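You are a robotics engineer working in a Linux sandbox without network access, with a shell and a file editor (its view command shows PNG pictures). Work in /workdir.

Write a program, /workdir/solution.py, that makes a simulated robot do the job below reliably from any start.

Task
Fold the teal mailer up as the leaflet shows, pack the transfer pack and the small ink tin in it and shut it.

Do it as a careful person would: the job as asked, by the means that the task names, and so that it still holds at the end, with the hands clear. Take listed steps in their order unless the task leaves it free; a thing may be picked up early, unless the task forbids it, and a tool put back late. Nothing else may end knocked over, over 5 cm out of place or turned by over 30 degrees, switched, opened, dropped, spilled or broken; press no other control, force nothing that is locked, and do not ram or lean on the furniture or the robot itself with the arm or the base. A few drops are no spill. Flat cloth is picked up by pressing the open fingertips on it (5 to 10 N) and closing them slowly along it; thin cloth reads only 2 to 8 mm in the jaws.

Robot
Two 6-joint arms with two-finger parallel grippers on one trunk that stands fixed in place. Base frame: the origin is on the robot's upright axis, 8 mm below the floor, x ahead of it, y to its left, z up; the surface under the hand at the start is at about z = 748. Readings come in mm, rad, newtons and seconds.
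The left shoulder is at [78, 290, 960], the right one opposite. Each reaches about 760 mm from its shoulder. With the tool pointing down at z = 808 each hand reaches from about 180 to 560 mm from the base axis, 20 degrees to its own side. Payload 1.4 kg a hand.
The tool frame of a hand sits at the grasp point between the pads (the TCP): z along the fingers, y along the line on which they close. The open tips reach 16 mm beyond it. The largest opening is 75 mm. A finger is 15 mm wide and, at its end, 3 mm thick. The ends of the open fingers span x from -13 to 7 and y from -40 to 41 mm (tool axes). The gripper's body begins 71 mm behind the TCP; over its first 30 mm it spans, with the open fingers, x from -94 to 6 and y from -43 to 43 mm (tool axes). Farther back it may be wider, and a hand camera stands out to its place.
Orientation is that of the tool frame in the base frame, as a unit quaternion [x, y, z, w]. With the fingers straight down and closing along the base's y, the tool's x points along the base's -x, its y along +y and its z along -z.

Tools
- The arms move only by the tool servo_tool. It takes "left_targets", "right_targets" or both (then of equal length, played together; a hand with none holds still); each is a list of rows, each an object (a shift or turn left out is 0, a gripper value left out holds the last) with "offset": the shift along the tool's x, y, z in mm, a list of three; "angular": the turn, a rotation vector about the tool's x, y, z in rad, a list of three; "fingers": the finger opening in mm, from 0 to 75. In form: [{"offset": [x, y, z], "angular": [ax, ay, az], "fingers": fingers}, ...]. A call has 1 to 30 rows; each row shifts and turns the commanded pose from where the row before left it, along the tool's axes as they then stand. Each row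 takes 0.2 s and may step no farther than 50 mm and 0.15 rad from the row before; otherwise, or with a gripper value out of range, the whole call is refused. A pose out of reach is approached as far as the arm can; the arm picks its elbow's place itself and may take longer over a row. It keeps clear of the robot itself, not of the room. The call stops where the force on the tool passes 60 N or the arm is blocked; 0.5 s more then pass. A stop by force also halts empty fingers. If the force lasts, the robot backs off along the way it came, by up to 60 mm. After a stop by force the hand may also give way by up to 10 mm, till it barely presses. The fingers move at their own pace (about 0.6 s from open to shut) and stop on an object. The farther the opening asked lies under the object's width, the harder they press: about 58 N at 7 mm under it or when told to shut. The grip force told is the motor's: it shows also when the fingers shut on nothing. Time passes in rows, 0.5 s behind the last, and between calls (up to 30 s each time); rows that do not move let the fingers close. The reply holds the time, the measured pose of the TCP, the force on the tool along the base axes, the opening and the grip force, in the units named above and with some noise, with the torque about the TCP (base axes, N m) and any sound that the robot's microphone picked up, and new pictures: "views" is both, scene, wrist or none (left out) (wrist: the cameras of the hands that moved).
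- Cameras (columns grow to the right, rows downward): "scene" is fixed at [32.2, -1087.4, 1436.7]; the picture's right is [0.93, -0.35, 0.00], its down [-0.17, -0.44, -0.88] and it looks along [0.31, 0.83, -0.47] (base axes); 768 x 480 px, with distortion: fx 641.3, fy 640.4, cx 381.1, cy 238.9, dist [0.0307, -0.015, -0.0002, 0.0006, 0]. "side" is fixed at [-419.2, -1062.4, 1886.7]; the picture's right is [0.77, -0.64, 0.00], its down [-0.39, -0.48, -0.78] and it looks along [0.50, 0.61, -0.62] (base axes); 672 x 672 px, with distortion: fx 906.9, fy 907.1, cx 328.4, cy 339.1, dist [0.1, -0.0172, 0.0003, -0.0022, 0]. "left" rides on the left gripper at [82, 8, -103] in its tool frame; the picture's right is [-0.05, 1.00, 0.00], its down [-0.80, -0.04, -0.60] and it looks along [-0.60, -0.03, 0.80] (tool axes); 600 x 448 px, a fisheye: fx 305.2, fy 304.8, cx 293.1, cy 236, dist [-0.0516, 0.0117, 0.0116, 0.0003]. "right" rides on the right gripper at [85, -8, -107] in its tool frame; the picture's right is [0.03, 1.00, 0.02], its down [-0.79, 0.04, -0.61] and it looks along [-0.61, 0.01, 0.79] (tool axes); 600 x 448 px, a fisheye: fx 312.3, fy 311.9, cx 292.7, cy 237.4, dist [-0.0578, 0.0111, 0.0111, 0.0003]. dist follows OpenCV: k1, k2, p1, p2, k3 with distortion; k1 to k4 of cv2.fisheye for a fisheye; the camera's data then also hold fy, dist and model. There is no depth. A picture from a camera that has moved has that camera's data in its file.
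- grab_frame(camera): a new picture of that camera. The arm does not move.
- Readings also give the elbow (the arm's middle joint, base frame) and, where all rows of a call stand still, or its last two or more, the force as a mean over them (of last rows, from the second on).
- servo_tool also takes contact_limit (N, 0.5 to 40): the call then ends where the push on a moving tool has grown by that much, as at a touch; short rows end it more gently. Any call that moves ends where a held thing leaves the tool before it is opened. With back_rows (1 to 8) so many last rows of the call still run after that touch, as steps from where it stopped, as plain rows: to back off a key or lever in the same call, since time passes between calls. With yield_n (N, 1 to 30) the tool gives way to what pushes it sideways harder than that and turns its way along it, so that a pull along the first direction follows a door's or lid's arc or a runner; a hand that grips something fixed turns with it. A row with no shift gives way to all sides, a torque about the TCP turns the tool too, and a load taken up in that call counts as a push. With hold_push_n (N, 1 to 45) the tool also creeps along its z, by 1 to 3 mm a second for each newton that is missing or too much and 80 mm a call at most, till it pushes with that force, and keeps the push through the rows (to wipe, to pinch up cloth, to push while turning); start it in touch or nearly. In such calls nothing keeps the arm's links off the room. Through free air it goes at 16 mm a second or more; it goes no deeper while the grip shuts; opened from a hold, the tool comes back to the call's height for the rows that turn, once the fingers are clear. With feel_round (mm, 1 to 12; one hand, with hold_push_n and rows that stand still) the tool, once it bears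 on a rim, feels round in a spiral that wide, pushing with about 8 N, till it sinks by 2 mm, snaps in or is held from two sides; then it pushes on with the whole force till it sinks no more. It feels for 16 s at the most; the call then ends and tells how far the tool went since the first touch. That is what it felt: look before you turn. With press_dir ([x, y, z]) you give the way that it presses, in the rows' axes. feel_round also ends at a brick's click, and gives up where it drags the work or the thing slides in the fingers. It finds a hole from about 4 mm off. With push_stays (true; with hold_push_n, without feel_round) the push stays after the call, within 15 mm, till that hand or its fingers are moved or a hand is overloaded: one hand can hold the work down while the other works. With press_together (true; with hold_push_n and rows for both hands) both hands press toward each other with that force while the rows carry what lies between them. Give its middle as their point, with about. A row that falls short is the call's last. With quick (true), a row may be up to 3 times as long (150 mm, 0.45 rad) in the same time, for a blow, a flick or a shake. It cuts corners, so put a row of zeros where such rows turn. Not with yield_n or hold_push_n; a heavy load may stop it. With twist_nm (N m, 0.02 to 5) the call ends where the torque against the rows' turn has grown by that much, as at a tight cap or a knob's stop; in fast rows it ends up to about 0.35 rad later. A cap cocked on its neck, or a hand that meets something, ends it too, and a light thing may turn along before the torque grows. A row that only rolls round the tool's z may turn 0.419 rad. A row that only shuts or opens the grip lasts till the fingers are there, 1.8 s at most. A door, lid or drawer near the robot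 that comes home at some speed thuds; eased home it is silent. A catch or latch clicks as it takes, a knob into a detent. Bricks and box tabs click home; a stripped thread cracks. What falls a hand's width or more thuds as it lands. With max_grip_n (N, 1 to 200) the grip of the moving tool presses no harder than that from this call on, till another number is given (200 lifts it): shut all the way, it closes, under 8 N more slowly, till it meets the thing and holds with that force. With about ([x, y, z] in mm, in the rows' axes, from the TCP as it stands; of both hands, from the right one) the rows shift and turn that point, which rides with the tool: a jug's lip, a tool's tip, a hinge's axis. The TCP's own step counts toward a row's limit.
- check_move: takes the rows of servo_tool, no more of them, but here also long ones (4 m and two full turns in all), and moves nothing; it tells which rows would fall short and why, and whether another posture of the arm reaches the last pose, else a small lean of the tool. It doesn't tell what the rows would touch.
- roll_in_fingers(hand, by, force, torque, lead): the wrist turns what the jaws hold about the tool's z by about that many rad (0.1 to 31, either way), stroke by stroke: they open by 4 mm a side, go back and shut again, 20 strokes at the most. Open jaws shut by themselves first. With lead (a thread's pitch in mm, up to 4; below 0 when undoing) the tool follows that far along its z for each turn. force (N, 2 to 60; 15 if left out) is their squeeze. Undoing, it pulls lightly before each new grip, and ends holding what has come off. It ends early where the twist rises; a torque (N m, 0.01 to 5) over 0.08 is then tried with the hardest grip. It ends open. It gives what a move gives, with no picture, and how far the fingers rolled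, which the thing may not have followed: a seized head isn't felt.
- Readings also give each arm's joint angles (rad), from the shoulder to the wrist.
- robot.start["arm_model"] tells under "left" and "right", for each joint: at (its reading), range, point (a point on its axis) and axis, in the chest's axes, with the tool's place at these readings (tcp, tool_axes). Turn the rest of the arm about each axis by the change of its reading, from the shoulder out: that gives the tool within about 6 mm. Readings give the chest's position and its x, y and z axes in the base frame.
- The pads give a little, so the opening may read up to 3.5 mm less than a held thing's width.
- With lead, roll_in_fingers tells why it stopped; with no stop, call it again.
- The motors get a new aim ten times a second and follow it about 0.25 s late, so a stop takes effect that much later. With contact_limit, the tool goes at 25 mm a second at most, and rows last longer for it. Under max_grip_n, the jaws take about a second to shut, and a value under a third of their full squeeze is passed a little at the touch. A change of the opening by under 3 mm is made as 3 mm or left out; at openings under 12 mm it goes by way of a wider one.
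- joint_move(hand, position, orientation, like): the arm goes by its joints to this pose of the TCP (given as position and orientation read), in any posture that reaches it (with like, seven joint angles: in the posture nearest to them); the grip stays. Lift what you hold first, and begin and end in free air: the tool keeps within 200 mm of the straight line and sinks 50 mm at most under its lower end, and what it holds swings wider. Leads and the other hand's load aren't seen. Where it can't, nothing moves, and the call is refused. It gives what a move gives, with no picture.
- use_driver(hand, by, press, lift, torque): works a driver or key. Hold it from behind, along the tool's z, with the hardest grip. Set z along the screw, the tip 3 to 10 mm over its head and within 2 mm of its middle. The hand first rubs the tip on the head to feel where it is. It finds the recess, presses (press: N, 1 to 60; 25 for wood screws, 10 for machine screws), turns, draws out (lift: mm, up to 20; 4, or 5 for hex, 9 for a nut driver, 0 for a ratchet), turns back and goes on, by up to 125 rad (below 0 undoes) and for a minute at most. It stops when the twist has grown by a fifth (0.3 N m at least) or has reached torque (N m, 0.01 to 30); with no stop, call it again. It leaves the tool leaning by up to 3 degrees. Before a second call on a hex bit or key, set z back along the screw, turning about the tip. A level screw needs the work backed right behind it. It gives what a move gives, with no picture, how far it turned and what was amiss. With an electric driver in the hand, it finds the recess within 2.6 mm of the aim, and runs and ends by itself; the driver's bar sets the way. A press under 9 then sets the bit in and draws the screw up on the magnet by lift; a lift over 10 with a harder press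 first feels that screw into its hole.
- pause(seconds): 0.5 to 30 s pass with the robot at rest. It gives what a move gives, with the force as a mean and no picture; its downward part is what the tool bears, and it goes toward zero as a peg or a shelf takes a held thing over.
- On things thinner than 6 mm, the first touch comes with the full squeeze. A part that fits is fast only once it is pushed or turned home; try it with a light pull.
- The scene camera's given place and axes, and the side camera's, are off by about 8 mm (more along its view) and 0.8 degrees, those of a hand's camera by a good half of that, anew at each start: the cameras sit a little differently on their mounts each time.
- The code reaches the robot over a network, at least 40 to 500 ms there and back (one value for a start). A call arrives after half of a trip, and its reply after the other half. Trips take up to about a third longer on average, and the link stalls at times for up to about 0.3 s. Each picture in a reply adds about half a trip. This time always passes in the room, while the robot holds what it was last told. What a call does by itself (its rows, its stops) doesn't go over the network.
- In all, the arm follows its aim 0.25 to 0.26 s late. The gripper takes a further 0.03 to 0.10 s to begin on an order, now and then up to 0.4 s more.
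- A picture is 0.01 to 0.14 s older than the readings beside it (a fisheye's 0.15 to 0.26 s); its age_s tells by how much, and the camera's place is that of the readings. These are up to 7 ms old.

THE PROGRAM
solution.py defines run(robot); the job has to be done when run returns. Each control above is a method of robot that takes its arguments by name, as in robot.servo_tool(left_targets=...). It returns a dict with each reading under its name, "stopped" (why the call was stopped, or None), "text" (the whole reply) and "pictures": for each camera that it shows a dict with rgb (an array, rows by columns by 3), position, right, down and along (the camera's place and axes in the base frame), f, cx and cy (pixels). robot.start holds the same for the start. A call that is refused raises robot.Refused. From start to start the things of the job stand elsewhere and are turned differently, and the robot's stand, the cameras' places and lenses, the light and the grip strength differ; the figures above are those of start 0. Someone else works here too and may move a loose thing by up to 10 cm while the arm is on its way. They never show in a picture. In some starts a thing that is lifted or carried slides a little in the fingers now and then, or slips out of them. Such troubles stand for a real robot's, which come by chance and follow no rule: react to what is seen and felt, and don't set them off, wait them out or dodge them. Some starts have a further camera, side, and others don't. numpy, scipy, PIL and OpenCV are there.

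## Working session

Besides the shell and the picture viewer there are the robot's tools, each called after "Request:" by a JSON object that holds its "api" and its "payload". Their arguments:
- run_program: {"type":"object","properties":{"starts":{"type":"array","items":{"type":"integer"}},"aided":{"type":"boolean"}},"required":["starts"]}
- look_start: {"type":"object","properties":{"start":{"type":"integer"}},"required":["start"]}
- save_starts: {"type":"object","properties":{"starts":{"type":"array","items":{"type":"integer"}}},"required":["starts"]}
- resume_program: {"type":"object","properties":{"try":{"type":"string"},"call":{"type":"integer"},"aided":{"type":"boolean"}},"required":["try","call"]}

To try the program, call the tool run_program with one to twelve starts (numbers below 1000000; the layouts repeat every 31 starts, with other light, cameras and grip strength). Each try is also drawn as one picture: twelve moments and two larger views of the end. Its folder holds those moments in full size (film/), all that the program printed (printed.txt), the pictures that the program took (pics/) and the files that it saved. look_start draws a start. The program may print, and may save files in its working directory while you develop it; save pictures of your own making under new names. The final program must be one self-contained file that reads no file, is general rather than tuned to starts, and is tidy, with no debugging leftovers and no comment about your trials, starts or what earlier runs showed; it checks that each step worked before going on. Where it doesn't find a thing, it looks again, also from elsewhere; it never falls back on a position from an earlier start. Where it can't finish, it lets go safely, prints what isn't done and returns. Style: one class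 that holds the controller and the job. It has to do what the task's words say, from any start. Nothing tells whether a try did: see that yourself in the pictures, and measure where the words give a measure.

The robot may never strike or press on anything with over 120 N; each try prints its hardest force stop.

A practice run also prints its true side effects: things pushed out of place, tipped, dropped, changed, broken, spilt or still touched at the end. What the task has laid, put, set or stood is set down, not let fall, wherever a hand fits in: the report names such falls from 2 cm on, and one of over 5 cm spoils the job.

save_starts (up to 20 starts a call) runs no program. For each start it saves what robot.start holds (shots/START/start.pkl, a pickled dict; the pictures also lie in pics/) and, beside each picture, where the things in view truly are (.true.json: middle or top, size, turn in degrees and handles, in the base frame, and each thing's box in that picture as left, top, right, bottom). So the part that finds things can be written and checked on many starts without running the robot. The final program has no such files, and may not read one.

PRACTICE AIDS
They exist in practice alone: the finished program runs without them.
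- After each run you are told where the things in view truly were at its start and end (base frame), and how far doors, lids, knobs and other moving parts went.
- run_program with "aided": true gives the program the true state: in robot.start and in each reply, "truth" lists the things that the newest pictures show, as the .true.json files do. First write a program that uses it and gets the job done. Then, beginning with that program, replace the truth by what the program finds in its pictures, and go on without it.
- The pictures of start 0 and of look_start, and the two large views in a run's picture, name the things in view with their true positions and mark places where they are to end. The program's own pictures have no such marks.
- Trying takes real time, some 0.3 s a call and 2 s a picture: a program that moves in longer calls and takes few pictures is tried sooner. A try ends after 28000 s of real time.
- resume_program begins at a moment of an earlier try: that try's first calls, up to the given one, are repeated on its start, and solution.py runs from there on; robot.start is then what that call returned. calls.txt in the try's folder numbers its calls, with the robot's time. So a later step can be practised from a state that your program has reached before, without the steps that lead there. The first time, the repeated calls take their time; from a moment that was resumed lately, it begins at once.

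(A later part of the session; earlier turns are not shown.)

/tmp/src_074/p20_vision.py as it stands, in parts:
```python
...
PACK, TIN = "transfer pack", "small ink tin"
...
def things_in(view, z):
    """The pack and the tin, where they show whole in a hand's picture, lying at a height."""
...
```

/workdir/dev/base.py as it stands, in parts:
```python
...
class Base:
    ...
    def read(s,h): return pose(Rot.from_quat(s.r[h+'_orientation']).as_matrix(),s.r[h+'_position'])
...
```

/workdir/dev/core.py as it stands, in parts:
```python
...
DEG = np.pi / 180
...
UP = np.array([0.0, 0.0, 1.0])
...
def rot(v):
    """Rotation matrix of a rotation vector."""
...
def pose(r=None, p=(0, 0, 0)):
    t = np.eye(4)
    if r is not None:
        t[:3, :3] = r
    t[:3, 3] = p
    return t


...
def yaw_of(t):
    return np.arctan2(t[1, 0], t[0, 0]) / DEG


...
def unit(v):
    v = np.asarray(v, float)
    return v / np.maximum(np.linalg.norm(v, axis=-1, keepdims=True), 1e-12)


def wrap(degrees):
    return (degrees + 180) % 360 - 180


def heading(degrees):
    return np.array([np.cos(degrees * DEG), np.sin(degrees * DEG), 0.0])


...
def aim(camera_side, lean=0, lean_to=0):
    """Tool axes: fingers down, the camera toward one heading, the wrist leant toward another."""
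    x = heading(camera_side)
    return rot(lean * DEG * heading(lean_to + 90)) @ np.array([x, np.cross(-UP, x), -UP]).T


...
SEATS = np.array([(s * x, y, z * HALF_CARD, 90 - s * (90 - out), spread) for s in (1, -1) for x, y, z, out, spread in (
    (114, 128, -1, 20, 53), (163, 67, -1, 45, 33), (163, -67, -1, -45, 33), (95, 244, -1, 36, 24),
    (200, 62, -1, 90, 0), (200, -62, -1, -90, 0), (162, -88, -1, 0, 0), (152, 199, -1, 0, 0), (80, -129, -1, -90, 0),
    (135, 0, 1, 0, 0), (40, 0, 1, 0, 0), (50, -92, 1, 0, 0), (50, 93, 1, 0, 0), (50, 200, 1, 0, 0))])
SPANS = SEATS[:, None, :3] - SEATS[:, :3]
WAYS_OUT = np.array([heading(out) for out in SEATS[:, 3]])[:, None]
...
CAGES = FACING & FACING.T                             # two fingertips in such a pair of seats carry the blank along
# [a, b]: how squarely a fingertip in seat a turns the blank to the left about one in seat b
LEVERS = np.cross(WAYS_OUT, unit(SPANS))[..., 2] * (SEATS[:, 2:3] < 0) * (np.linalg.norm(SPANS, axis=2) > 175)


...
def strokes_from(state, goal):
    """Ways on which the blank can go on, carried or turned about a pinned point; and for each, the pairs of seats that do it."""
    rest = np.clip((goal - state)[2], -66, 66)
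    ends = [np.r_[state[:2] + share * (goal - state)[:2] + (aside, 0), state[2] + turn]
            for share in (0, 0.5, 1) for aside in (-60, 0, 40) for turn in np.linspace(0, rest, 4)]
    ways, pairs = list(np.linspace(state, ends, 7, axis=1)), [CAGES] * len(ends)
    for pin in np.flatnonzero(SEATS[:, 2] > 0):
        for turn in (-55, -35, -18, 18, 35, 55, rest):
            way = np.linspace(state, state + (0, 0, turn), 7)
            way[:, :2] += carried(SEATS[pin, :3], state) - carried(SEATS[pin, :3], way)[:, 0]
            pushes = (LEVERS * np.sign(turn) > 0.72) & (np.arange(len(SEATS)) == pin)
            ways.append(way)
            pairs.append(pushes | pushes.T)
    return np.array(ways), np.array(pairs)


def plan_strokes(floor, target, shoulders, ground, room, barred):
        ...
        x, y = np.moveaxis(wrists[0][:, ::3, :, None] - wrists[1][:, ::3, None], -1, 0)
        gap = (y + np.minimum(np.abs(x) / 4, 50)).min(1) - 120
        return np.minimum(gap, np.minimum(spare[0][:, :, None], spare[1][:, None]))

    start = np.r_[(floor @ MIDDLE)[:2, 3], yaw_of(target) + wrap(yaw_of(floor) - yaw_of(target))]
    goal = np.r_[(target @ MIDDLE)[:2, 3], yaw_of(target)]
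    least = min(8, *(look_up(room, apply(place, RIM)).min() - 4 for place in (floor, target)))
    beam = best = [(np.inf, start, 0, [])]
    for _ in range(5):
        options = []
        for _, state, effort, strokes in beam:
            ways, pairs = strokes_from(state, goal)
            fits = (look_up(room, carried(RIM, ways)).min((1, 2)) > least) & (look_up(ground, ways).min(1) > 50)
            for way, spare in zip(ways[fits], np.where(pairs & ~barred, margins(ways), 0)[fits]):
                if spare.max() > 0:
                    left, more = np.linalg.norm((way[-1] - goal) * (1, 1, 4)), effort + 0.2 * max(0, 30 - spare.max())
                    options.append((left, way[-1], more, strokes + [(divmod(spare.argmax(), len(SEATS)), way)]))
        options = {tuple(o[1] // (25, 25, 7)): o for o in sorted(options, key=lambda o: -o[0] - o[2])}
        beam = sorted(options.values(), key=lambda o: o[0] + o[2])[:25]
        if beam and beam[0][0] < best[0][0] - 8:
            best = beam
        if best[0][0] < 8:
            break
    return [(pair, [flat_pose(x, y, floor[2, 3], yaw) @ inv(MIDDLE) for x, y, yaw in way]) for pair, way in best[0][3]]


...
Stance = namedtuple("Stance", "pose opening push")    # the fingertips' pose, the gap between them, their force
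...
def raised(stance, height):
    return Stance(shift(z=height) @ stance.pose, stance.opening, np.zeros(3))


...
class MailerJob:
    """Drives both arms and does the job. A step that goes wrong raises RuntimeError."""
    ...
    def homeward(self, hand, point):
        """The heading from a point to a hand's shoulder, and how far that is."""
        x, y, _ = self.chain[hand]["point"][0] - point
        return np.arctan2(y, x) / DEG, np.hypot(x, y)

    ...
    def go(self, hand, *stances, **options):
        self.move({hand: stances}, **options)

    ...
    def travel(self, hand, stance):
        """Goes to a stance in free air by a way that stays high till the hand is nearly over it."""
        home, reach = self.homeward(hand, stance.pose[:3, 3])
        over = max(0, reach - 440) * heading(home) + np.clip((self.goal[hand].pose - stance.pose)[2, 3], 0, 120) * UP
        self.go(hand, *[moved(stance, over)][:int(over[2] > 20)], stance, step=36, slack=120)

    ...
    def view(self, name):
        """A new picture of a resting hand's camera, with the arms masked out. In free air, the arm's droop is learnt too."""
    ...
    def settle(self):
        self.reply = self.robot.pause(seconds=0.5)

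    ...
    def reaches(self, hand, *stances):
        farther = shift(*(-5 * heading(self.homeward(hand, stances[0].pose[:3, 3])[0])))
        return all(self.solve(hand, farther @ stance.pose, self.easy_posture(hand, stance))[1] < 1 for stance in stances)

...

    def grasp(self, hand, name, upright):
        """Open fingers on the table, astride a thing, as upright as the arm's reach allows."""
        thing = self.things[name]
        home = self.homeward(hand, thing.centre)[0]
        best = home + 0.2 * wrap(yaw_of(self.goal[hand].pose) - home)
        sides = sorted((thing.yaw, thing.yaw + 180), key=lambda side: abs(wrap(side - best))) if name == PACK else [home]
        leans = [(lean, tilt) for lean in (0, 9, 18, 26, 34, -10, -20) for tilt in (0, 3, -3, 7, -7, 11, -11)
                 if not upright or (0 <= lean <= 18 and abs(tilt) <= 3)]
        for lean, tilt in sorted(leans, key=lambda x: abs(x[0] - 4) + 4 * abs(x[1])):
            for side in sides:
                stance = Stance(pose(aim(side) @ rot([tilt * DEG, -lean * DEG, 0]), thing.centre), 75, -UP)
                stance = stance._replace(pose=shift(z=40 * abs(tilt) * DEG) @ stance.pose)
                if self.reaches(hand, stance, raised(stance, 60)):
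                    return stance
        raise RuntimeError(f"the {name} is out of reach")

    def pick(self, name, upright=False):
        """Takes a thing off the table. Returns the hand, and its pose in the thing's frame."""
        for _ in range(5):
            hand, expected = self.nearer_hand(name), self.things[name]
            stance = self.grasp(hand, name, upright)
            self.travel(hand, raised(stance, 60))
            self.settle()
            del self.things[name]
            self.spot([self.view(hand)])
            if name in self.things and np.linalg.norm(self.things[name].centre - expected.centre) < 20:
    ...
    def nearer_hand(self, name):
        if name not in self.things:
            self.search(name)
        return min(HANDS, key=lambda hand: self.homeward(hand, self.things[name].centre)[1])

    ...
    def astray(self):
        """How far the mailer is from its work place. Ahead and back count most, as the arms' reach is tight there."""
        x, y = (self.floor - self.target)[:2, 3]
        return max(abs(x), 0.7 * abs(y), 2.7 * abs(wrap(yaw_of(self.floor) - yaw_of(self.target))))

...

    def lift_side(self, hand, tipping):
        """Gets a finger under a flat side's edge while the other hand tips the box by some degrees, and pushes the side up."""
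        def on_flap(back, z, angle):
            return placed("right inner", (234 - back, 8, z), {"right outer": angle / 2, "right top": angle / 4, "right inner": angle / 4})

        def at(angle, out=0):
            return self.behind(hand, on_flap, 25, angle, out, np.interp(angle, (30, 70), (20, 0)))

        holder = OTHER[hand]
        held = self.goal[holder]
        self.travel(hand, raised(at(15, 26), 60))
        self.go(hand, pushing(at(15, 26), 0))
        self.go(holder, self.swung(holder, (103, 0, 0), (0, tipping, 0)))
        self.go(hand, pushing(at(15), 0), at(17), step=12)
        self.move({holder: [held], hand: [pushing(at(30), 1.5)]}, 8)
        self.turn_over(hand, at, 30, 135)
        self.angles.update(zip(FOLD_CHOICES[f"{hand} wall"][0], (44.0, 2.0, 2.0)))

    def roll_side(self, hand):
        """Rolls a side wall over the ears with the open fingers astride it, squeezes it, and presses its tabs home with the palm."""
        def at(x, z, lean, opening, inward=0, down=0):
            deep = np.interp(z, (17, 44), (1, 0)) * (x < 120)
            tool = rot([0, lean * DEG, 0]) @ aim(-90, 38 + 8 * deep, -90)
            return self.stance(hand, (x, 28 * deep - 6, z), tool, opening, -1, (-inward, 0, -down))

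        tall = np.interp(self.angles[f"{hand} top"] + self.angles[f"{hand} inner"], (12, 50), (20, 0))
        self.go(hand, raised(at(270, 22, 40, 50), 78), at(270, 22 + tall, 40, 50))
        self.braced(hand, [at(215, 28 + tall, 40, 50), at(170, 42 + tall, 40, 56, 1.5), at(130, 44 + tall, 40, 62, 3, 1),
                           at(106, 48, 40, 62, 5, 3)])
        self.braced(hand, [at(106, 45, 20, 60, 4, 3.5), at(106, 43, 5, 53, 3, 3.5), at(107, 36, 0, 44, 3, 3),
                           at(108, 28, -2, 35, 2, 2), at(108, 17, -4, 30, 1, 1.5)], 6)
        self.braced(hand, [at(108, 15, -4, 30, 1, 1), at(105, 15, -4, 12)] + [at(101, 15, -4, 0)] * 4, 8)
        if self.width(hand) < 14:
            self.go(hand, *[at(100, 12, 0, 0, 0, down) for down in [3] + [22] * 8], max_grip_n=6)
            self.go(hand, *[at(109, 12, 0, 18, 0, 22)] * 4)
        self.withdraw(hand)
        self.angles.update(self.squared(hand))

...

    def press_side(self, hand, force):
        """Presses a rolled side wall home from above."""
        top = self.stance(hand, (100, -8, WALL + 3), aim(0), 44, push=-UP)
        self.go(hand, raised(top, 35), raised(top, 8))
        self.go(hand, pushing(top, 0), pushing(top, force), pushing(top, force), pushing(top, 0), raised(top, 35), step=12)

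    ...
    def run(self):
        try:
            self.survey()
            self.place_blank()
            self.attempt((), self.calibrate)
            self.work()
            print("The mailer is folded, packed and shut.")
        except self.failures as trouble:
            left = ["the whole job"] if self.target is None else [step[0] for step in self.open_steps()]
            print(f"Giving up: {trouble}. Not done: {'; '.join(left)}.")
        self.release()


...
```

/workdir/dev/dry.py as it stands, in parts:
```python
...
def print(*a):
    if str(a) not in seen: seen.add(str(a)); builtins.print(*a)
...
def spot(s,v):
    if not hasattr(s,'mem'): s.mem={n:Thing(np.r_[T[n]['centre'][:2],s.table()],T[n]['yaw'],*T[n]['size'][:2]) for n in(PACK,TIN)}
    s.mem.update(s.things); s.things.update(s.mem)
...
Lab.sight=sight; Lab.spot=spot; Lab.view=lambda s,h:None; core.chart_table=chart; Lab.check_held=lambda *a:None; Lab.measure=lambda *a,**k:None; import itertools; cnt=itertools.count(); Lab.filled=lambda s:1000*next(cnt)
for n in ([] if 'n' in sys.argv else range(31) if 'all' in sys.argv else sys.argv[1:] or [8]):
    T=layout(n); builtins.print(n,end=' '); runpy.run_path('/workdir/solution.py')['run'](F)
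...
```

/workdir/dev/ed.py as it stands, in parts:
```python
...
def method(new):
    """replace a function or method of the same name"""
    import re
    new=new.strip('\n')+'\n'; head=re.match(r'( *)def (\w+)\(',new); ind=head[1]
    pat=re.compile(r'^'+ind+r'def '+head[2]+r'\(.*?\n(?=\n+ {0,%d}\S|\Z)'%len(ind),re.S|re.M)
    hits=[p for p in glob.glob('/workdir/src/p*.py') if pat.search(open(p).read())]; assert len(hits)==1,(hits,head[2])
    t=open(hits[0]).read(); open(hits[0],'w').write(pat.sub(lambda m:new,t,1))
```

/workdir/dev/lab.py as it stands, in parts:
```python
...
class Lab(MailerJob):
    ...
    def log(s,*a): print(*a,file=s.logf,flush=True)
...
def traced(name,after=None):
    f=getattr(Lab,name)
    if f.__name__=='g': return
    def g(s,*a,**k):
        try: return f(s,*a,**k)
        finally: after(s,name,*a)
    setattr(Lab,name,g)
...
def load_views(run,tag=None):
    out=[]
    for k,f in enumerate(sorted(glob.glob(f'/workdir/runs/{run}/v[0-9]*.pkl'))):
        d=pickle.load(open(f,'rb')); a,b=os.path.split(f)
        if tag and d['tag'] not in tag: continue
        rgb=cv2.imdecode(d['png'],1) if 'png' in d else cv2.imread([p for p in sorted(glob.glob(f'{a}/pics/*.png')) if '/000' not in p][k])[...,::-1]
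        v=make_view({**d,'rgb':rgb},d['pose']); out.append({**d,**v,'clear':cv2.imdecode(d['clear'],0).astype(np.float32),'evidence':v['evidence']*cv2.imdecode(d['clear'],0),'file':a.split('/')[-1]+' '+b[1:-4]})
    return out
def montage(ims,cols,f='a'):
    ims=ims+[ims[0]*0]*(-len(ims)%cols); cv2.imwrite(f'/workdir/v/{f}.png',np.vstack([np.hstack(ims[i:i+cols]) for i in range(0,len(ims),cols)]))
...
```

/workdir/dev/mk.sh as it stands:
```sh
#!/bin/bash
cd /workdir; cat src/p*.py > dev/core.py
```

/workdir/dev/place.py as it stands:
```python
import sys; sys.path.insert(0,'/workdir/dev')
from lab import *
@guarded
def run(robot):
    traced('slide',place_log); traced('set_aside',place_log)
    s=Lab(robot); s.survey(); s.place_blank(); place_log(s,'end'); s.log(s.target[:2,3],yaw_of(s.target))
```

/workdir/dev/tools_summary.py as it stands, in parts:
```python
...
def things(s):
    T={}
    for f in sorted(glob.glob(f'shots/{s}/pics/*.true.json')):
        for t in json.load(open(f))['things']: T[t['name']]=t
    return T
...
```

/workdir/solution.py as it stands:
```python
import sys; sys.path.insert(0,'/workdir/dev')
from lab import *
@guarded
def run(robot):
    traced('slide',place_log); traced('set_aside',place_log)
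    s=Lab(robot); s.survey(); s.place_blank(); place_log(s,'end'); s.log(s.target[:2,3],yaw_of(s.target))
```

```bash
cd /workdir && ./L 3
```

```text
091_start0
set_aside transfer pack est [510 27 743] 156 true [518 23 749] 156.0 tin[284 -302][-13 4] pack[492 356][-14 35]
slide [[135, 0, 1], [95, 244, -1]] est [518 108 743] -169 true [518 23 749] 156.0
slide [[-163, -67, -1], [163, 67, -1]] est [435 13 747] -103 true [525 105 749] -169.0
slide [[-163, 67, -1], [163, -67, -1]] est [394 0 748] -90 true [433 21 749] -109.0
end est [398 -2 748] -92 true [408 -8 749] -92.0 tin[284 -302][-13 4] pack[495 357][-6 7]
[394 0] -90.0
091_start20
set_aside transfer pack est [517 14 742] 37 true [537 21 749] 37.0 tin[317 -484][-23 -10]
TROUBLE 26 the left hand doesn't hold what it should ['place_blank:1290', 'set_aside:1206', 'pick:1168', 'check_held:1177']
set_aside transfer pack est [516 13 743] 37 true [537 21 749] 37.0 tin[317 -484][-23 -10] pack[627 246][-18 -8]
TROUBLE 34 the transfer pack is out of reach ['place_blank:1290', 'set_aside:1206', 'pick:1145', 'grasp:1139']
set_aside transfer pack est [516 13 743] 37 true [537 21 749] 37.0 tin[317 -484][-23 -10] pack[627 246][-18 -8]
TROUBLE 42 the transfer pack is out of reach ['place_blank:1290', 'set_aside:1206', 'pick:1145', 'grasp:1139']
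Trying again: the left hand doesn't hold what it should.
Trying again: the transfer pack is out of reach.
SystemError('too many troubles') RuntimeError('the transfer pack is out of reach') [('run', 6), ('place_blank', 1294), ('_recover', 133)]
091_start9
set_aside transfer pack est [431 75 741] 167 true [436 75 742] 167.0 pack[450 350][-3 66]
slide [[-162, -88, -1], [-50, 93, 1]] est [359 9 741] -138 true [436 75 742] 167.0
slide [[-163, -67, -1], [95, 244, -1]] est [331 50 741] -142 true [419 70 742] 174.0
slide [[-163, -67, -1], [163, 67, -1]] est [386 0 743] -90 true [343 52 742] -146.0
slide [[-114, 128, -1], [163, -67, -1]] est [386 0 743] -90 true [367 3 742] -101.0
end est [380 2 744] -93 true [387 -1 742] -93.0 pack[450 350][-6 3]
[386 0] -90.0
```

```bash
cd /workdir && sed -n 18,28p runs/091_start20/calls.txt | cut -c1-220; python3 - <<'E'
import sys; sys.path.insert(0,'/workdir/dev')
from lab import *
ims=[]
for run,tags in(('091_start20',['pick']),('084_start20',['pick']),('091_start9',['slide'])):
  for v in load_views(run,tags)[:2]:
    im=np.clip(v['rgb'][...,::-1]*1.2,0,255).astype(np.uint8).copy(); ims.append(im)
    if tags==['pick']:
        t=things_in(v,v['floor'][2,3]-1.5); print(v['file'],t,v['truth'][PACK]['centre'],v['truth'][PACK]['size'],v['tip'][:3,3],v['tip'][:3,2],v['floor'][2,3])
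montage(ims,2)
E
grep -n "def things_in" -A38 src/p20_vision.py
```

```text
18 21.8 s grab_frame
19 26.5 s servo_tool
20 27.7 s pause
21 27.9 s grab_frame
22 29.3 s servo_tool
23 31.3 s servo_tool
24 32.4 s servo_tool
25 38.3 s servo_tool
26 39.5 s servo_tool
27 41.5 s servo_tool
28 42.8 s joint_move
091_start20 021_left {'transfer pack': [Thing(centre=array([603.9, 256.6, 740.9]), yaw=83.42167663574219, length=104.43158721923828, width=55.56843185424805)]} [614.0, 258.0, 756.0] [99.0, 53.0, 17.0] [598.6 249.3 807.6] [ 0.1 -0.  -1. ] 742.3924656110047
084_start20 021_left {'transfer pack': [Thing(centre=array([602.1, 256.3, 740.7]), yaw=83.49976348876953, length=104.48324584960938, width=55.45746612548828)]} [614.0, 258.0, 756.0] [99.0, 53.0, 17.0] [596.6 249.8 807.1] [ 0.1 -0.  -1. ] 742.2178281048318
238:def things_in(view, z):
239-    """The pack and the tin, where they show whole in a hand's picture, lying at a height."""
240-    odd = (np.linalg.norm(off_table_colour(view, z), axis=2) > 1.05) & (view["teal"] < 0.17)
241-    odd = cv2.morphologyEx(odd.astype(np.uint8), cv2.MORPH_OPEN, disc(3))
242-    contours = cv2.findContours(cv2.morphologyEx(odd, cv2.MORPH_CLOSE, disc(5)), cv2.RETR_LIST, cv2.CHAIN_APPROX_NONE)[0]
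243-    for contour in contours:
244-        if cv2.contourArea(on_plane(view, contour[:, 0], z)[:, :2].astype(np.float32)) < 14000:
245-            cv2.drawContours(odd, [contour], 0, 1, -1)
246-    count, labels, stats, _ = cv2.connectedComponentsWithStats(cv2.morphologyEx(odd, cv2.MORPH_OPEN, disc(9)))
247-    found = {}
248-    for label in np.flatnonzero((stats[:, 4] > 250) & (stats[:, 4] < 45000)):
249-        uv = cv2.findContours((labels == label).astype(np.uint8), cv2.RETR_EXTERNAL, cv2.CHAIN_APPROX_NONE)[0][0][:, 0]
250-        foot, top = (cv2.convexHull(on_plane(view, uv, z + h)[:, :2].astype(np.float32)) for h in (2, THING_HEIGHT))
251-        area, outline = cv2.intersectConvexConvex(foot, top)
252-        if area < 900 or sample(view["clear"], uv).mean() < 0.9:
253-            continue
254-        centre, sides, yaw = cv2.minAreaRect(outline)
255-        for name, limits in THING_SIZES.items():
256-            if all(low < x < high for x, (low, high) in zip((max(sides), min(sides), area / np.prod(sides)), limits)):
257-                found.setdefault(name, []).append(Thing(np.r_[centre, z], yaw + 90 * (sides[1] > sides[0]), max(sides), min(sides)))
258-    return found
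259-
260-
261-def draw_blank(floors):
262-    """The cells of the table's grid that the flat blank covers at any of some places."""
263-    grid = table_grid(0, CELL)
264-    cells = np.zeros(grid.shape[:2], np.uint8)
265-    for floor in floors:
266-        for _, _, _, outline in PANELS.values():
267-            corners = (outline @ floor[:2, :2].T + floor[:2, 3] - grid[0, 0, :2]) / CELL
268-            cv2.fillConvexPoly(cells, np.round(corners[:, ::-1] * 16).astype(np.int32), 1, shift=4)
269-    return cells > 0
270-
271-
272-def distance_from(cells):
273-    """Each cell's distance from a region of the grid; below zero inside it."""
274-    outside, inside = (cv2.distanceTransform(c.astype(np.uint8), cv2.DIST_L2, cv2.DIST_MASK_PRECISE) for c in (~cells, cells))
275-    return np.float32(CELL) * np.where(cells, 0.5 - inside, outside - 0.5)
276-
```

View /workdir/v/a.png

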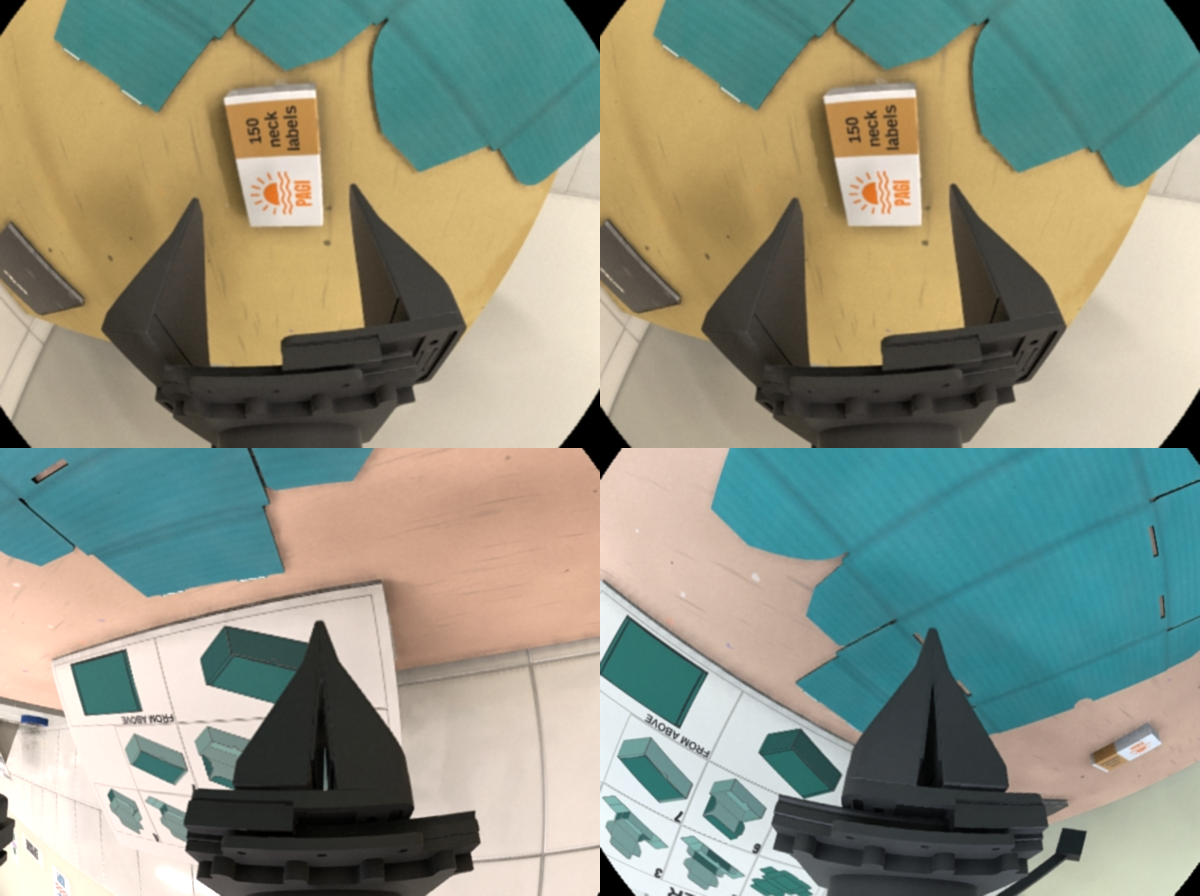

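```bash
cd /workdir && python3 - <<'E'
import sys; sys.path.insert(0,'/workdir/dev'); from ed import *
sub('''# [a, b]: how squarely a fingertip in seat a turns the blank to the left about one in seat b
LEVERS = np.cross(WAYS_OUT, unit(SPANS))[..., 2] * (SEATS[:, 2:3] < 0) * (np.linalg.norm(SPANS, axis=2) > 175)
''','''# [a, b]: over 1 if a fingertip in seat a can turn the blank to the left about one in seat b, under -1 if to the right
LEVERS = (np.cross(WAYS_OUT, unit(SPANS))[..., 2] / np.cos((26 + SEATS[:, 4:] / 2) * DEG)
          * (SEATS[:, 2:3] < 0) * (np.linalg.norm(SPANS, axis=2) > 175))
''')
sub("LEVERS * np.sign(turn) > 0.72","LEVERS * np.sign(turn) > 1")
method('''
    def grasp(self, hand, name, upright):
        """Open fingers on the table, astride a thing, as upright as the arm's reach allows; None if it is out of reach."""
        thing = self.things[name]
        home = self.homeward(hand, thing.centre)[0]
        best = home + 0.2 * wrap(yaw_of(self.goal[hand].pose) - home)
        sides = sorted((thing.yaw, thing.yaw + 180), key=lambda side: abs(wrap(side - best))) if name == PACK else [home]
        for lean in (0, 9, 18) if upright else (0, 9, 18, -10, 26, 34):
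            for side in sides:
                stance = Stance(pose(aim(side, lean, side), thing.centre), 75, -UP)
                if self.reaches(hand, stance, raised(stance, 40)):
                    return stance

    def rake(self, hand, name):
        """Draws a thing a little nearer with both fingertips behind it."""
        def at(beyond, push=(0, 0, 0)):
            return Stance(pose(aim(home, 36, home), thing.centre - beyond * heading(home)), 34, np.array(push))

        thing = self.things[name]
        home, reach = self.homeward(hand, thing.centre)
        start, end, pull = min(thing.length / 2 + 16, 635 - reach), thing.width / 2 - 45, 2 * (heading(home) - UP)
        self.travel(hand, raised(at(start), 45))
        self.go(hand, at(start), at(start, -2 * UP), at(start - 10, pull), at(end, pull), at(end + 4), raised(at(end + 10), 50), step=12)
        self.things[name] = thing._replace(centre=thing.centre + 50 * heading(home))
''')
sub('''        for _ in range(5):
            hand, expected = self.nearer_hand(name), self.things[name]
            stance = self.grasp(hand, name, upright)
            self.travel(hand, raised(stance, 60))
            self.settle()
            del self.things[name]
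            self.spot([self.view(hand)])
            if name in self.things and np.linalg.norm(self.things[name].centre - expected.centre) < 20:
                break
        else:
            raise RuntimeError(f"the {name} wasn't found under the hand")
        stance, thing = self.grasp(hand, name, upright), self.things.pop(name)
''','''        for _ in range(6):
            hand, expected = self.nearer_hand(name), self.things[name].centre
            home = self.homeward(hand, expected)[0]
            planned = self.grasp(hand, name, upright)
            self.travel(hand, raised(planned or Stance(pose(aim(home, 30, home), expected), 75, -UP), 60))
            self.settle()
            del self.things[name]
            self.spot([self.view(hand)])
            if name in self.things and np.linalg.norm(self.things[name].centre - expected) < 20:
                stance = self.grasp(hand, name, upright)
                if stance and planned:
                    break
                if not stance:
                    self.rake(hand, name)
        else:
            raise RuntimeError(f"the {name} wasn't found under the hand")
        thing = self.things.pop(name)
''')
E
python3 - <<'E'
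import sys; sys.path.insert(0,'/workdir/dev')
from lab import *
print(aim(30,20,30).round(3).tolist(),(aim(30)@rot([0,-20*DEG,0])).round(3).tolist())
E
sed -i "s/traced('set_aside',place_log)/traced('set_aside',place_log); traced('rake',place_log)/" dev/place.py; cp dev/place.py solution.py; cat >> solution.py <<'E'
    print(s.calls,round(s.astray()),end='; ')
E
python3 dev/dry.py all 2>&1 | grep -v card | tail -40
```

```text
[[0.814, 0.5, -0.296], [0.47, -0.866, -0.171], [-0.342, -0.0, -0.94]] [[0.814, 0.5, -0.296], [0.47, -0.866, -0.171], [-0.342, 0.0, -0.94]]
0 41 0; 1 34 0; 2 28 0; 3 34 0; 4 28 0; 5 28 0; 6 28 0; 7 28 0; 8 28 0; 9 35 0; 10 41 0; 11 41 0; 12 22 0; 13 16 0; 14 34 0; 15 29 0; 16 28 0; 17 29 0; 18 40 0; 19 41 0; 20 Trying again: the transfer pack wasn't found under the hand.
Trying again: the transfer pack wasn't found under the hand.
SystemError('too many troubles') RuntimeError("the transfer pack wasn't found under the hand") [('run', 6), ('place_blank', 1308), ('_recover', 133)]
21 28 0; 22 22 0; 23 29 3; 24 28 0; 25 28 0; 26 28 0; 27 29 0; 28 28 0; 29 28 0; 30 40 0; dry done
```

```bash
cd /workdir && python3 - <<'E'
t=open('dev/dry.py').read()
t=t.replace("for n in ([] if","def rk(s,h,n): MailerJob.rake(s,h,n); s.mem.update(s.things); builtins.print('rake',end=' ')\nLab.rake=rk\nfor n in ([] if")
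open('dev/dry.py','w').write(t)
E
cp dev/whole.py solution.py; python3 dev/dry.py all 2>&1 | grep -v card | sed 's/The mailer is folded, packed and shut./ok/' | tr '\n' ' '; cat > dev/whole.py <<'E'
import sys; sys.path.insert(0,'/workdir/dev')
from lab import *
@guarded
def run(robot):
    def short(s,name,*a): s.log(name,*([f"{SEATS[list(a[0]),:2].astype(int).tolist()}>{yaw_of(s.floor):.0f}".replace(' ','')] if name=='slide' else []))
    for n in('slide','set_aside','rake','lift_side','roll_side','press_side'): traced(n,short)
    Lab(robot).run()
E
cp dev/whole.py solution.py; python3 dev/dry.py 20 | tail -2
```

```text
fold_side>press_side:1573 arms 23 wrist wrist true fold_side>press_side:1574 arms 21 wrist wrist true ok 1 ok 2 ok 3 ok 4 ok 5 ok 6 ok 7 ok 8 ok 9 ok 10 ok 11 ok ok 13 ok 14 ok 15 ok 16 ok 17 ok 18 ok 19 ok 20 rake ok 21 ok 22 ok 23 ok 24 ok 25 ok 26 pack>put_in>pick:1170 SHELF cam 3 ok 27 pack>put_in>pick:1170 SHELF rail 2 pack>put_in>pick:1175 SHELF rail 1 pack>put_in>pick:1181 SHELF rail 1 ok 28 ok 29 ok 30 ok dry done The mailer is folded, packed and shut.
dry done
```

Request:
{"api": "run_program", "payload": {"starts": [20,1,27,15], "aided": true}}

```text
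start 20: the program ran to its end; ended at 321 s after 182 calls; force stops 0; side effects: none; picture: runs/092_start20/film.png
truly, at the start (base frame, mm): teal mailer middle [537.0, 21.0, 749.0], turned 37.0 degrees; transfer pack middle [614.0, 258.0, 756.0], turned -97.0 degrees; teal mailer inside top [535.0, 24.0, 751.0], turned 37.0 degrees; small ink tin middle [340.0, -474.0, 757.0], turned 35.0 degrees; teal mailer tuck flap middle [372.0, 237.0, 749.0], turned to -0.0 degrees (shut 90.0, open 0.0); teal mailer lid middle [425.0, 168.0, 749.0], turned to -0.0 degrees (shut 90.0, open 0.0); teal mailer right lid wing middle [517.0, 238.0, 749.0], turned to 0.0 degrees (shut 90.0, open 0.0); teal mailer left lid wing middle [333.0, 98.0, 749.0], turned to 0.0 degrees (shut 90.0, open 0.0); teal mailer left inner wall middle [375.0, -103.0, 749.0], turned to 0.0 degrees (shut 90.0, open 0.0)
truly, at the end (base frame, mm): teal mailer middle [577.0, -45.0, 749.0], turned 29.0 degrees; transfer pack middle [488.0, 457.0, 756.0], turned -159.0 degrees; teal mailer inside top [575.0, -42.0, 751.0], turned 29.0 degrees; small ink tin middle [340.0, -474.0, 757.0], turned 35.0 degrees; teal mailer left inner wall middle [398.0, -143.0, 749.0], turned to 0.0 degrees (shut 90.0, open 0.0); teal mailer tuck flap middle [446.0, 194.0, 749.0], turned to 0.0 degrees (shut 90.0, open 0.0); teal mailer left wall top middle [428.0, -127.0, 749.0], turned to -0.0 degrees (shut 90.0, open 0.0); teal mailer left front ear middle [509.0, -187.0, 749.0], turned to 0.1 degrees (shut 90.0, open 0.0); teal mailer left outer wall middle [458.0, -110.0, 749.0], turned to 0.0 degrees (shut 90.0, open 0.0); teal mailer left lid wing middle [387.0, 62.0, 750.0], turned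 to 0.7 degrees (shut 90.0, open 0.0); teal mailer lid middle [488.0, 116.0, 749.0], turned to -0.0 degrees (shut 90.0, open 0.0); teal mailer left back ear middle [421.0, -26.0, 749.0], turned to 0.3 degrees (shut 90.0, open 0.0); teal mailer right lid wing middle [589.0, 173.0, 749.0], turned to 0.1 degrees (shut 90.0, open 0.0); teal mailer back wall middle [532.0, 36.0, 749.0], turned to -0.0 degrees (shut 90.0, open 0.0); teal mailer front wall middle [621.0, -127.0, 749.0], turned to 0.0 degrees (shut 90.0, open 0.0); teal mailer right back ear middle [645.0, 96.0, 749.0], turned to 0.0 degrees (shut 90.0, open 0.0)
truly, parts that move: teal mailer tuck flap turns from 90 (shut) to 0 (open) degrees: -0 at the start, -0 to 0.1 on the way, 0 at the end; teal mailer lid turns from 90 (shut) to 0 (open) degrees: -0 at the start, -0 to -0 on the way, -0 at the end; teal mailer right lid wing turns from 90 (shut) to 0 (open) degrees: 0 at the start, 0 to 0.1 on the way, 0.1 at the end; teal mailer left lid wing turns from 90 (shut) to 0 (open) degrees: 0 at the start, 0 to 0.8 on the way, 0.7 at the end; teal mailer left inner wall turns from 90 (shut) to 0 (open) degrees: 0 at the start, 0 to 0.1 on the way, 0 at the end; teal mailer left back ear turns from 90 (shut) to 0 (open) degrees: 0 at the start, 0 to 0.4 on the way, 0.3 at the end; teal mailer back wall turns from 90 (shut) to 0 (open) degrees: -0 at the start, -0 to -0 on the way, -0 at the end; teal mailer left wall top turns from 90 (shut) to 0 (open) degrees: 0 at the start, 0 to 0.2 on the way, -0 at the end
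Giving up: the blank couldn't be brought within reach of both hands. Not done: bring the mailer within reach; crease the lid's left wing; crease the lid's right wing; raise the front wall; turn the left front ear in; turn the right front ear in; turn the left back ear in; turn the right back ear in; roll the right wall over the ears; roll the left wall over the ears; put the transfer pack in; put the small ink tin in; shut the lid.

start 1: the program ran to its end; ended at 668 s after 388 calls; force stops 0; side effects: order box right inner is still touched; picture: runs/092_start1/film.png
truly, at the start (base frame, mm): teal mailer middle [438.0, 12.0, 742.0], turned -17.0 degrees; transfer pack middle [320.0, 368.0, 749.0], turned -56.0 degrees; teal mailer inside top [440.0, 15.0, 744.0], turned -17.0 degrees; small ink tin middle [298.0, -359.0, 750.0], turned -142.0 degrees; teal mailer left back ear middle [344.0, 137.0, 742.0], turned to 0.0 degrees (shut 90.0, open 0.0); teal mailer left wall top middle [276.0, 62.0, 742.0], turned to 0.0 degrees (shut 90.0, open 0.0); teal mailer left outer wall middle [310.0, 52.0, 742.0], turned to 0.0 degrees (shut 90.0, open 0.0); teal mailer left inner wall middle [244.0, 73.0, 742.0], turned to 0.0 degrees (shut 90.0, open 0.0); teal mailer left lid wing middle [384.0, 223.0, 742.0], turned to 0.0 degrees (shut 90.0, open 0.0); teal mailer left front ear middle [289.0, -38.0, 742.0], turned to -0.0 degrees (shut 90.0, open 0.0); teal mailer back wall middle [466.0, 100.0, 742.0], turned to -0.0 degrees (shut 90.0, open 0.0); teal mailer front wall middle [411.0, -77.0, 742.0], turned to 0.0 degrees (shut 90.0, open 0.0); teal mailer lid middle [494.0, 188.0, 742.0], turned to -0.0 degrees (shut 90.0, open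 0.0); teal mailer tuck flap middle [520.0, 271.0, 742.0], turned to -0.0 degrees (shut 90.0, open 0.0); teal mailer right back ear middle [587.0, 61.0, 742.0], turned to 0.0 degrees (shut 90.0, open 0.0); teal mailer right front ear middle [532.0, -114.0, 742.0], turned to -0.0 degrees (shut 90.0, open 0.0)
truly, at the end (base frame, mm): teal mailer middle [407.0, 2.0, 742.0], turned -88.0 degrees; transfer pack middle [320.0, 368.0, 749.0], turned -56.0 degrees; teal mailer inside top [411.0, 2.0, 744.0], turned -88.0 degrees; small ink tin middle [298.0, -359.0, 750.0], turned -142.0 degrees; teal mailer left front ear middle [363.0, 111.0, 776.0], turned to 67.2 degrees (shut 90.0, open 0.0); teal mailer left outer wall middle [403.0, 137.0, 743.0], turned to -0.0 degrees (shut 90.0, open 0.0); teal mailer back wall middle [496.0, 6.0, 759.0], turned to 32.2 degrees (shut 90.0, open 0.0); teal mailer left wall top middle [401.0, 172.0, 743.0], turned to 0.0 degrees (shut 90.0, open 0.0); teal mailer right front ear middle [368.0, -84.0, 776.0], turned to 123.2 degrees (shut 90.0, open 0.0); teal mailer right back ear middle [484.0, -87.0, 781.0], turned to 106.2 degrees (shut 90.0, open 0.0); teal mailer right inner wall middle [412.0, -109.0, 803.0], turned to 86.6 degrees (shut 90.0, open 0.0); teal mailer front wall middle [342.0, 0.0, 773.0], turned to 81.7 degrees (shut 90.0, open 0.0); teal mailer right outer wall middle [412.0, -120.0, 768.0], turned to 52.5 degrees (shut 90.0, open 0.0); teal mailer left inner wall middle [400.0, 206.0, 743.0], turned to -0.0 degrees (shut 90.0, open 0.0); teal mailer right wall top middle [413.0, -139.0, 796.0], turned to 34.0 degrees (shut 90.0, open 0.0); teal mailer left back ear middle [476.0, 110.0, 781.0], turned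 to 78.0 degrees (shut 90.0, open 0.0)
truly, parts that move: teal mailer left back ear turns from 90 (shut) to 0 (open) degrees: 0 at the start, 0 to 172 on the way, 78 at the end; teal mailer left wall top turns from 90 (shut) to 0 (open) degrees: 0 at the start, 0 to 0.1 on the way, 0 at the end; teal mailer left outer wall turns from 90 (shut) to 0 (open) degrees: 0 at the start, 0 to 5.1 on the way, -0 at the end; teal mailer left inner wall turns from 90 (shut) to 0 (open) degrees: 0 at the start, 0 to 0 on the way, -0 at the end; teal mailer left lid wing turns from 90 (shut) to 0 (open) degrees: 0 at the start, 0 to 172 on the way, 94.1 at the end; teal mailer left front ear turns from 90 (shut) to 0 (open) degrees: -0 at the start, -73 to 161.5 on the way, 67.2 at the end; teal mailer back wall turns from 90 (shut) to 0 (open) degrees: -0 at the start, -0 to 82.3 on the way, 32.2 at the end; teal mailer front wall turns from 90 (shut) to 0 (open) degrees: 0 at the start, 0 to 159.6 on the way, 81.7 at the end
Trying again: a move was cut short (["right hand out of reach, approached as far as the arm can: row 1 (row 1: the arm can't take that pose from this posture; short by 0.0 mm and 0.07 rad)"]).
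Trying again: the right hand can't reach [ 350. -106.  836.].
SystemError('too many troubles') RuntimeError("the fingers didn't catch the card") [('run', 7), ('run', 1803), ('work', 1796), ('_attempt', 129), ('attempt', 1786), ('_recover', 133)]

start 27: the program ran to its end; ended at 723 s after 410 calls; force stops 0; side effects: order box is still touched; order box left back ear is still touched; picture: runs/092_start27/film.png
truly, at the start (base frame, mm): teal mailer middle [345.0, -260.0, 743.0], turned -110.0 degrees; transfer pack middle [422.0, 150.0, 751.0], turned -93.0 degrees; teal mailer inside top [349.0, -261.0, 744.0], turned -110.0 degrees; small ink tin middle [199.0, -648.0, 750.0], turned -171.0 degrees; teal mailer left front ear middle [303.0, -108.0, 743.0], turned to -0.0 degrees (shut 90.0, open 0.0); teal mailer left inner wall middle [415.0, -68.0, 743.0], turned to 0.0 degrees (shut 90.0, open 0.0); teal mailer left wall top middle [403.0, -100.0, 743.0], turned to 0.0 degrees (shut 90.0, open 0.0); teal mailer right inner wall middle [275.0, -451.0, 743.0], turned to 0.0 degrees (shut 90.0, open 0.0); teal mailer left outer wall middle [391.0, -133.0, 743.0], turned to 0.0 degrees (shut 90.0, open 0.0); teal mailer right wall top middle [287.0, -419.0, 743.0], turned to 0.0 degrees (shut 90.0, open 0.0); teal mailer right front ear middle [215.0, -348.0, 743.0], turned to -0.0 degrees (shut 90.0, open 0.0); teal mailer front wall middle [258.0, -228.0, 743.0], turned to 0.0 degrees (shut 90.0, open 0.0); teal mailer right outer wall middle [299.0, -386.0, 743.0], turned to 0.0 degrees (shut 90.0, open 0.0); teal mailer left back ear middle [475.0, -171.0, 743.0], turned to 0.0 degrees (shut 90.0, open 0.0); teal mailer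 right back ear middle [388.0, -411.0, 743.0], turned to 0.0 degrees (shut 90.0, open 0.0); teal mailer back wall middle [433.0, -291.0, 743.0], turned to -0.0 degrees (shut 90.0, open 0.0)
truly, at the end (base frame, mm): teal mailer middle [422.0, 1.0, 743.0], turned -86.0 degrees; transfer pack middle [420.0, 355.0, 751.0], turned 9.0 degrees; teal mailer inside top [426.0, 1.0, 745.0], turned -86.0 degrees; small ink tin middle [199.0, -648.0, 750.0], turned -171.0 degrees; teal mailer back wall middle [514.0, 6.0, 751.0], turned to 13.8 degrees (shut 90.0, open 0.0); teal mailer left back ear middle [500.0, 102.0, 777.0], turned to 97.0 degrees (shut 90.0, open 0.0); teal mailer left front ear middle [372.0, 99.0, 780.0], turned to 87.6 degrees (shut 90.0, open 0.0); teal mailer left outer wall middle [414.0, 135.0, 743.0], turned to 0.7 degrees (shut 90.0, open 0.0); teal mailer front wall middle [351.0, -4.0, 773.0], turned to 72.8 degrees (shut 90.0, open 0.0); teal mailer left wall top middle [412.0, 170.0, 744.0], turned to 0.1 degrees (shut 90.0, open 0.0); teal mailer right inner wall middle [431.0, -150.0, 800.0], turned to 65.0 degrees (shut 90.0, open 0.0); teal mailer lid middle [604.0, 12.0, 752.0], turned to -19.2 degrees (shut 90.0, open 0.0); teal mailer left lid wing middle [602.0, 102.0, 776.0], turned to 94.7 degrees (shut 90.0, open 0.0); teal mailer right back ear middle [513.0, -102.0, 776.0], turned to 73.6 degrees (shut 90.0, open 0.0); teal mailer right front ear middle [384.0, -104.0, 780.0], turned to 84.9 degrees (shut 90.0, open 0.0); teal mailer right wall top middle [432.0, -163.0, 770.0], turned to 30.3 degrees (shut 90.0, open 0.0)
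truly, parts that move: teal mailer left front ear turns from 90 (shut) to 0 (open) degrees: -0 at the start, -78.9 to 160.9 on the way, 87.6 at the end; teal mailer left inner wall turns from 90 (shut) to 0 (open) degrees: 0 at the start, -0.1 to 0 on the way, -0.1 at the end; teal mailer left wall top turns from 90 (shut) to 0 (open) degrees: 0 at the start, 0 to 0.2 on the way, 0.1 at the end; teal mailer right inner wall turns from 90 (shut) to 0 (open) degrees: 0 at the start, 0 to 115.6 on the way, 65 at the end; teal mailer left outer wall turns from 90 (shut) to 0 (open) degrees: 0 at the start, 0 to 4.5 on the way, 0.7 at the end; teal mailer right wall top turns from 90 (shut) to 0 (open) degrees: 0 at the start, 0 to 61.2 on the way, 30.3 at the end; teal mailer right front ear turns from 90 (shut) to 0 (open) degrees: -0 at the start, -78.9 to 161.2 on the way, 84.9 at the end; teal mailer front wall turns from 90 (shut) to 0 (open) degrees: 0 at the start, 0 to 161.8 on the way, 72.8 at the end
Trying again: the mailer isn't where it was.
Trying again: the fingers didn't catch the card.
SystemError('too many troubles') RuntimeError("the right hand can't reach [ 369. -113.  843.]") [('run', 7), ('run', 1803), ('work', 1796), ('_attempt', 129), ('attempt', 1786), ('_recover', 133)]

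start 15: the program ran to its end; ended at 31 s after 23 calls; force stops 0; side effects: none; picture: runs/092_start15/film.png
truly, at the start (base frame, mm): teal mailer middle [477.0, -197.0, 743.0], turned 61.0 degrees; transfer pack middle [359.0, 434.0, 751.0], turned 127.0 degrees; teal mailer inside top [474.0, -195.0, 745.0], turned 61.0 degrees; small ink tin middle [537.0, -493.0, 751.0], turned -179.0 degrees; teal mailer left back ear middle [335.0, -263.0, 743.0], turned to 0.0 degrees (shut 90.0, open 0.0); teal mailer left lid wing middle [259.0, -207.0, 743.0], turned to 0.0 degrees (shut 90.0, open 0.0); teal mailer back wall middle [396.0, -151.0, 743.0], turned to -0.0 degrees (shut 90.0, open 0.0); teal mailer left outer wall middle [412.0, -315.0, 743.0], turned to 0.0 degrees (shut 90.0, open 0.0); teal mailer lid middle [317.0, -107.0, 743.0], turned to -0.0 degrees (shut 90.0, open 0.0); teal mailer left wall top middle [395.0, -345.0, 743.0], turned to 0.0 degrees (shut 90.0, open 0.0); teal mailer left inner wall middle [378.0, -375.0, 743.0], turned to 0.0 degrees (shut 90.0, open 0.0); teal mailer tuck flap middle [240.0, -64.0, 743.0], turned to -0.0 degrees (shut 90.0, open 0.0); teal mailer left front ear middle [495.0, -353.0, 743.0], turned to -0.0 degrees (shut 90.0, open 0.0); teal mailer right lid wing middle [372.0, -6.0, 743.0], turned to 0.0 degrees (shut 90.0, open 0.0); teal mailer front wall middle [558.0, -242.0, 743.0], turned to 0.0 degrees (shut 90.0, open 0.0); teal mailer right back ear middle [460.0, -41.0, 743.0], turned to 0.0 degrees (shut 90.0, open 0.0)
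truly, at the end (base frame, mm): teal mailer middle [477.0, -197.0, 743.0], turned 61.0 degrees; transfer pack middle [359.0, 434.0, 751.0], turned 127.0 degrees; teal mailer inside top [474.0, -195.0, 745.0], turned 61.0 degrees; small ink tin middle [537.0, -493.0, 751.0], turned -179.0 degrees; teal mailer left back ear middle [335.0, -263.0, 743.0], turned to 0.0 degrees (shut 90.0, open 0.0); teal mailer left lid wing middle [259.0, -207.0, 743.0], turned to 0.0 degrees (shut 90.0, open 0.0); teal mailer left outer wall middle [412.0, -315.0, 743.0], turned to 0.0 degrees (shut 90.0, open 0.0); teal mailer left wall top middle [395.0, -345.0, 743.0], turned to 0.0 degrees (shut 90.0, open 0.0); teal mailer back wall middle [396.0, -151.0, 743.0], turned to -0.0 degrees (shut 90.0, open 0.0); teal mailer left inner wall middle [378.0, -375.0, 743.0], turned to 0.0 degrees (shut 90.0, open 0.0); teal mailer lid middle [317.0, -107.0, 743.0], turned to -0.0 degrees (shut 90.0, open 0.0); teal mailer left front ear middle [495.0, -353.0, 743.0], turned to -0.0 degrees (shut 90.0, open 0.0); teal mailer tuck flap middle [240.0, -64.0, 743.0], turned to -0.0 degrees (shut 90.0, open 0.0); teal mailer front wall middle [558.0, -242.0, 743.0], turned to 0.0 degrees (shut 90.0, open 0.0); teal mailer right back ear middle [460.0, -41.0, 743.0], turned to 0.0 degrees (shut 90.0, open 0.0); teal mailer right lid wing middle [372.0, -6.0, 743.0], turned to 0.0 degrees (shut 90.0, open 0.0)
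truly, parts that move: teal mailer left back ear turns from 90 (shut) to 0 (open) degrees: 0 at the start, 0 to 0 on the way, 0 at the end; teal mailer left lid wing turns from 90 (shut) to 0 (open) degrees: 0 at the start, 0 to 0 on the way, 0 at the end; teal mailer back wall turns from 90 (shut) to 0 (open) degrees: -0 at the start, -0 to -0 on the way, -0 at the end; teal mailer left outer wall turns from 90 (shut) to 0 (open) degrees: 0 at the start, 0 to 0 on the way, 0 at the end; teal mailer lid turns from 90 (shut) to 0 (open) degrees: -0 at the start, -0 to -0 on the way, -0 at the end; teal mailer left wall top turns from 90 (shut) to 0 (open) degrees: 0 at the start, 0 to 0 on the way, 0 at the end; teal mailer left inner wall turns from 90 (shut) to 0 (open) degrees: 0 at the start, 0 to 0 on the way, 0 at the end; teal mailer tuck flap turns from 90 (shut) to 0 (open) degrees: -0 at the start, -0 to -0 on the way, -0 at the end
Giving up: a move was cut short (['left hand out of reach, approached as far as the arm can: row 18 (row 18: the arm would meet the other arm; short by 7.0 mm and 0.087 rad)', 'right hand out of reach, approached as far as the arm can: row 18 (row 18: the arm would meet the other arm; short by 4.0 mm and 0.052 rad)']). Not done: the whole job.
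```

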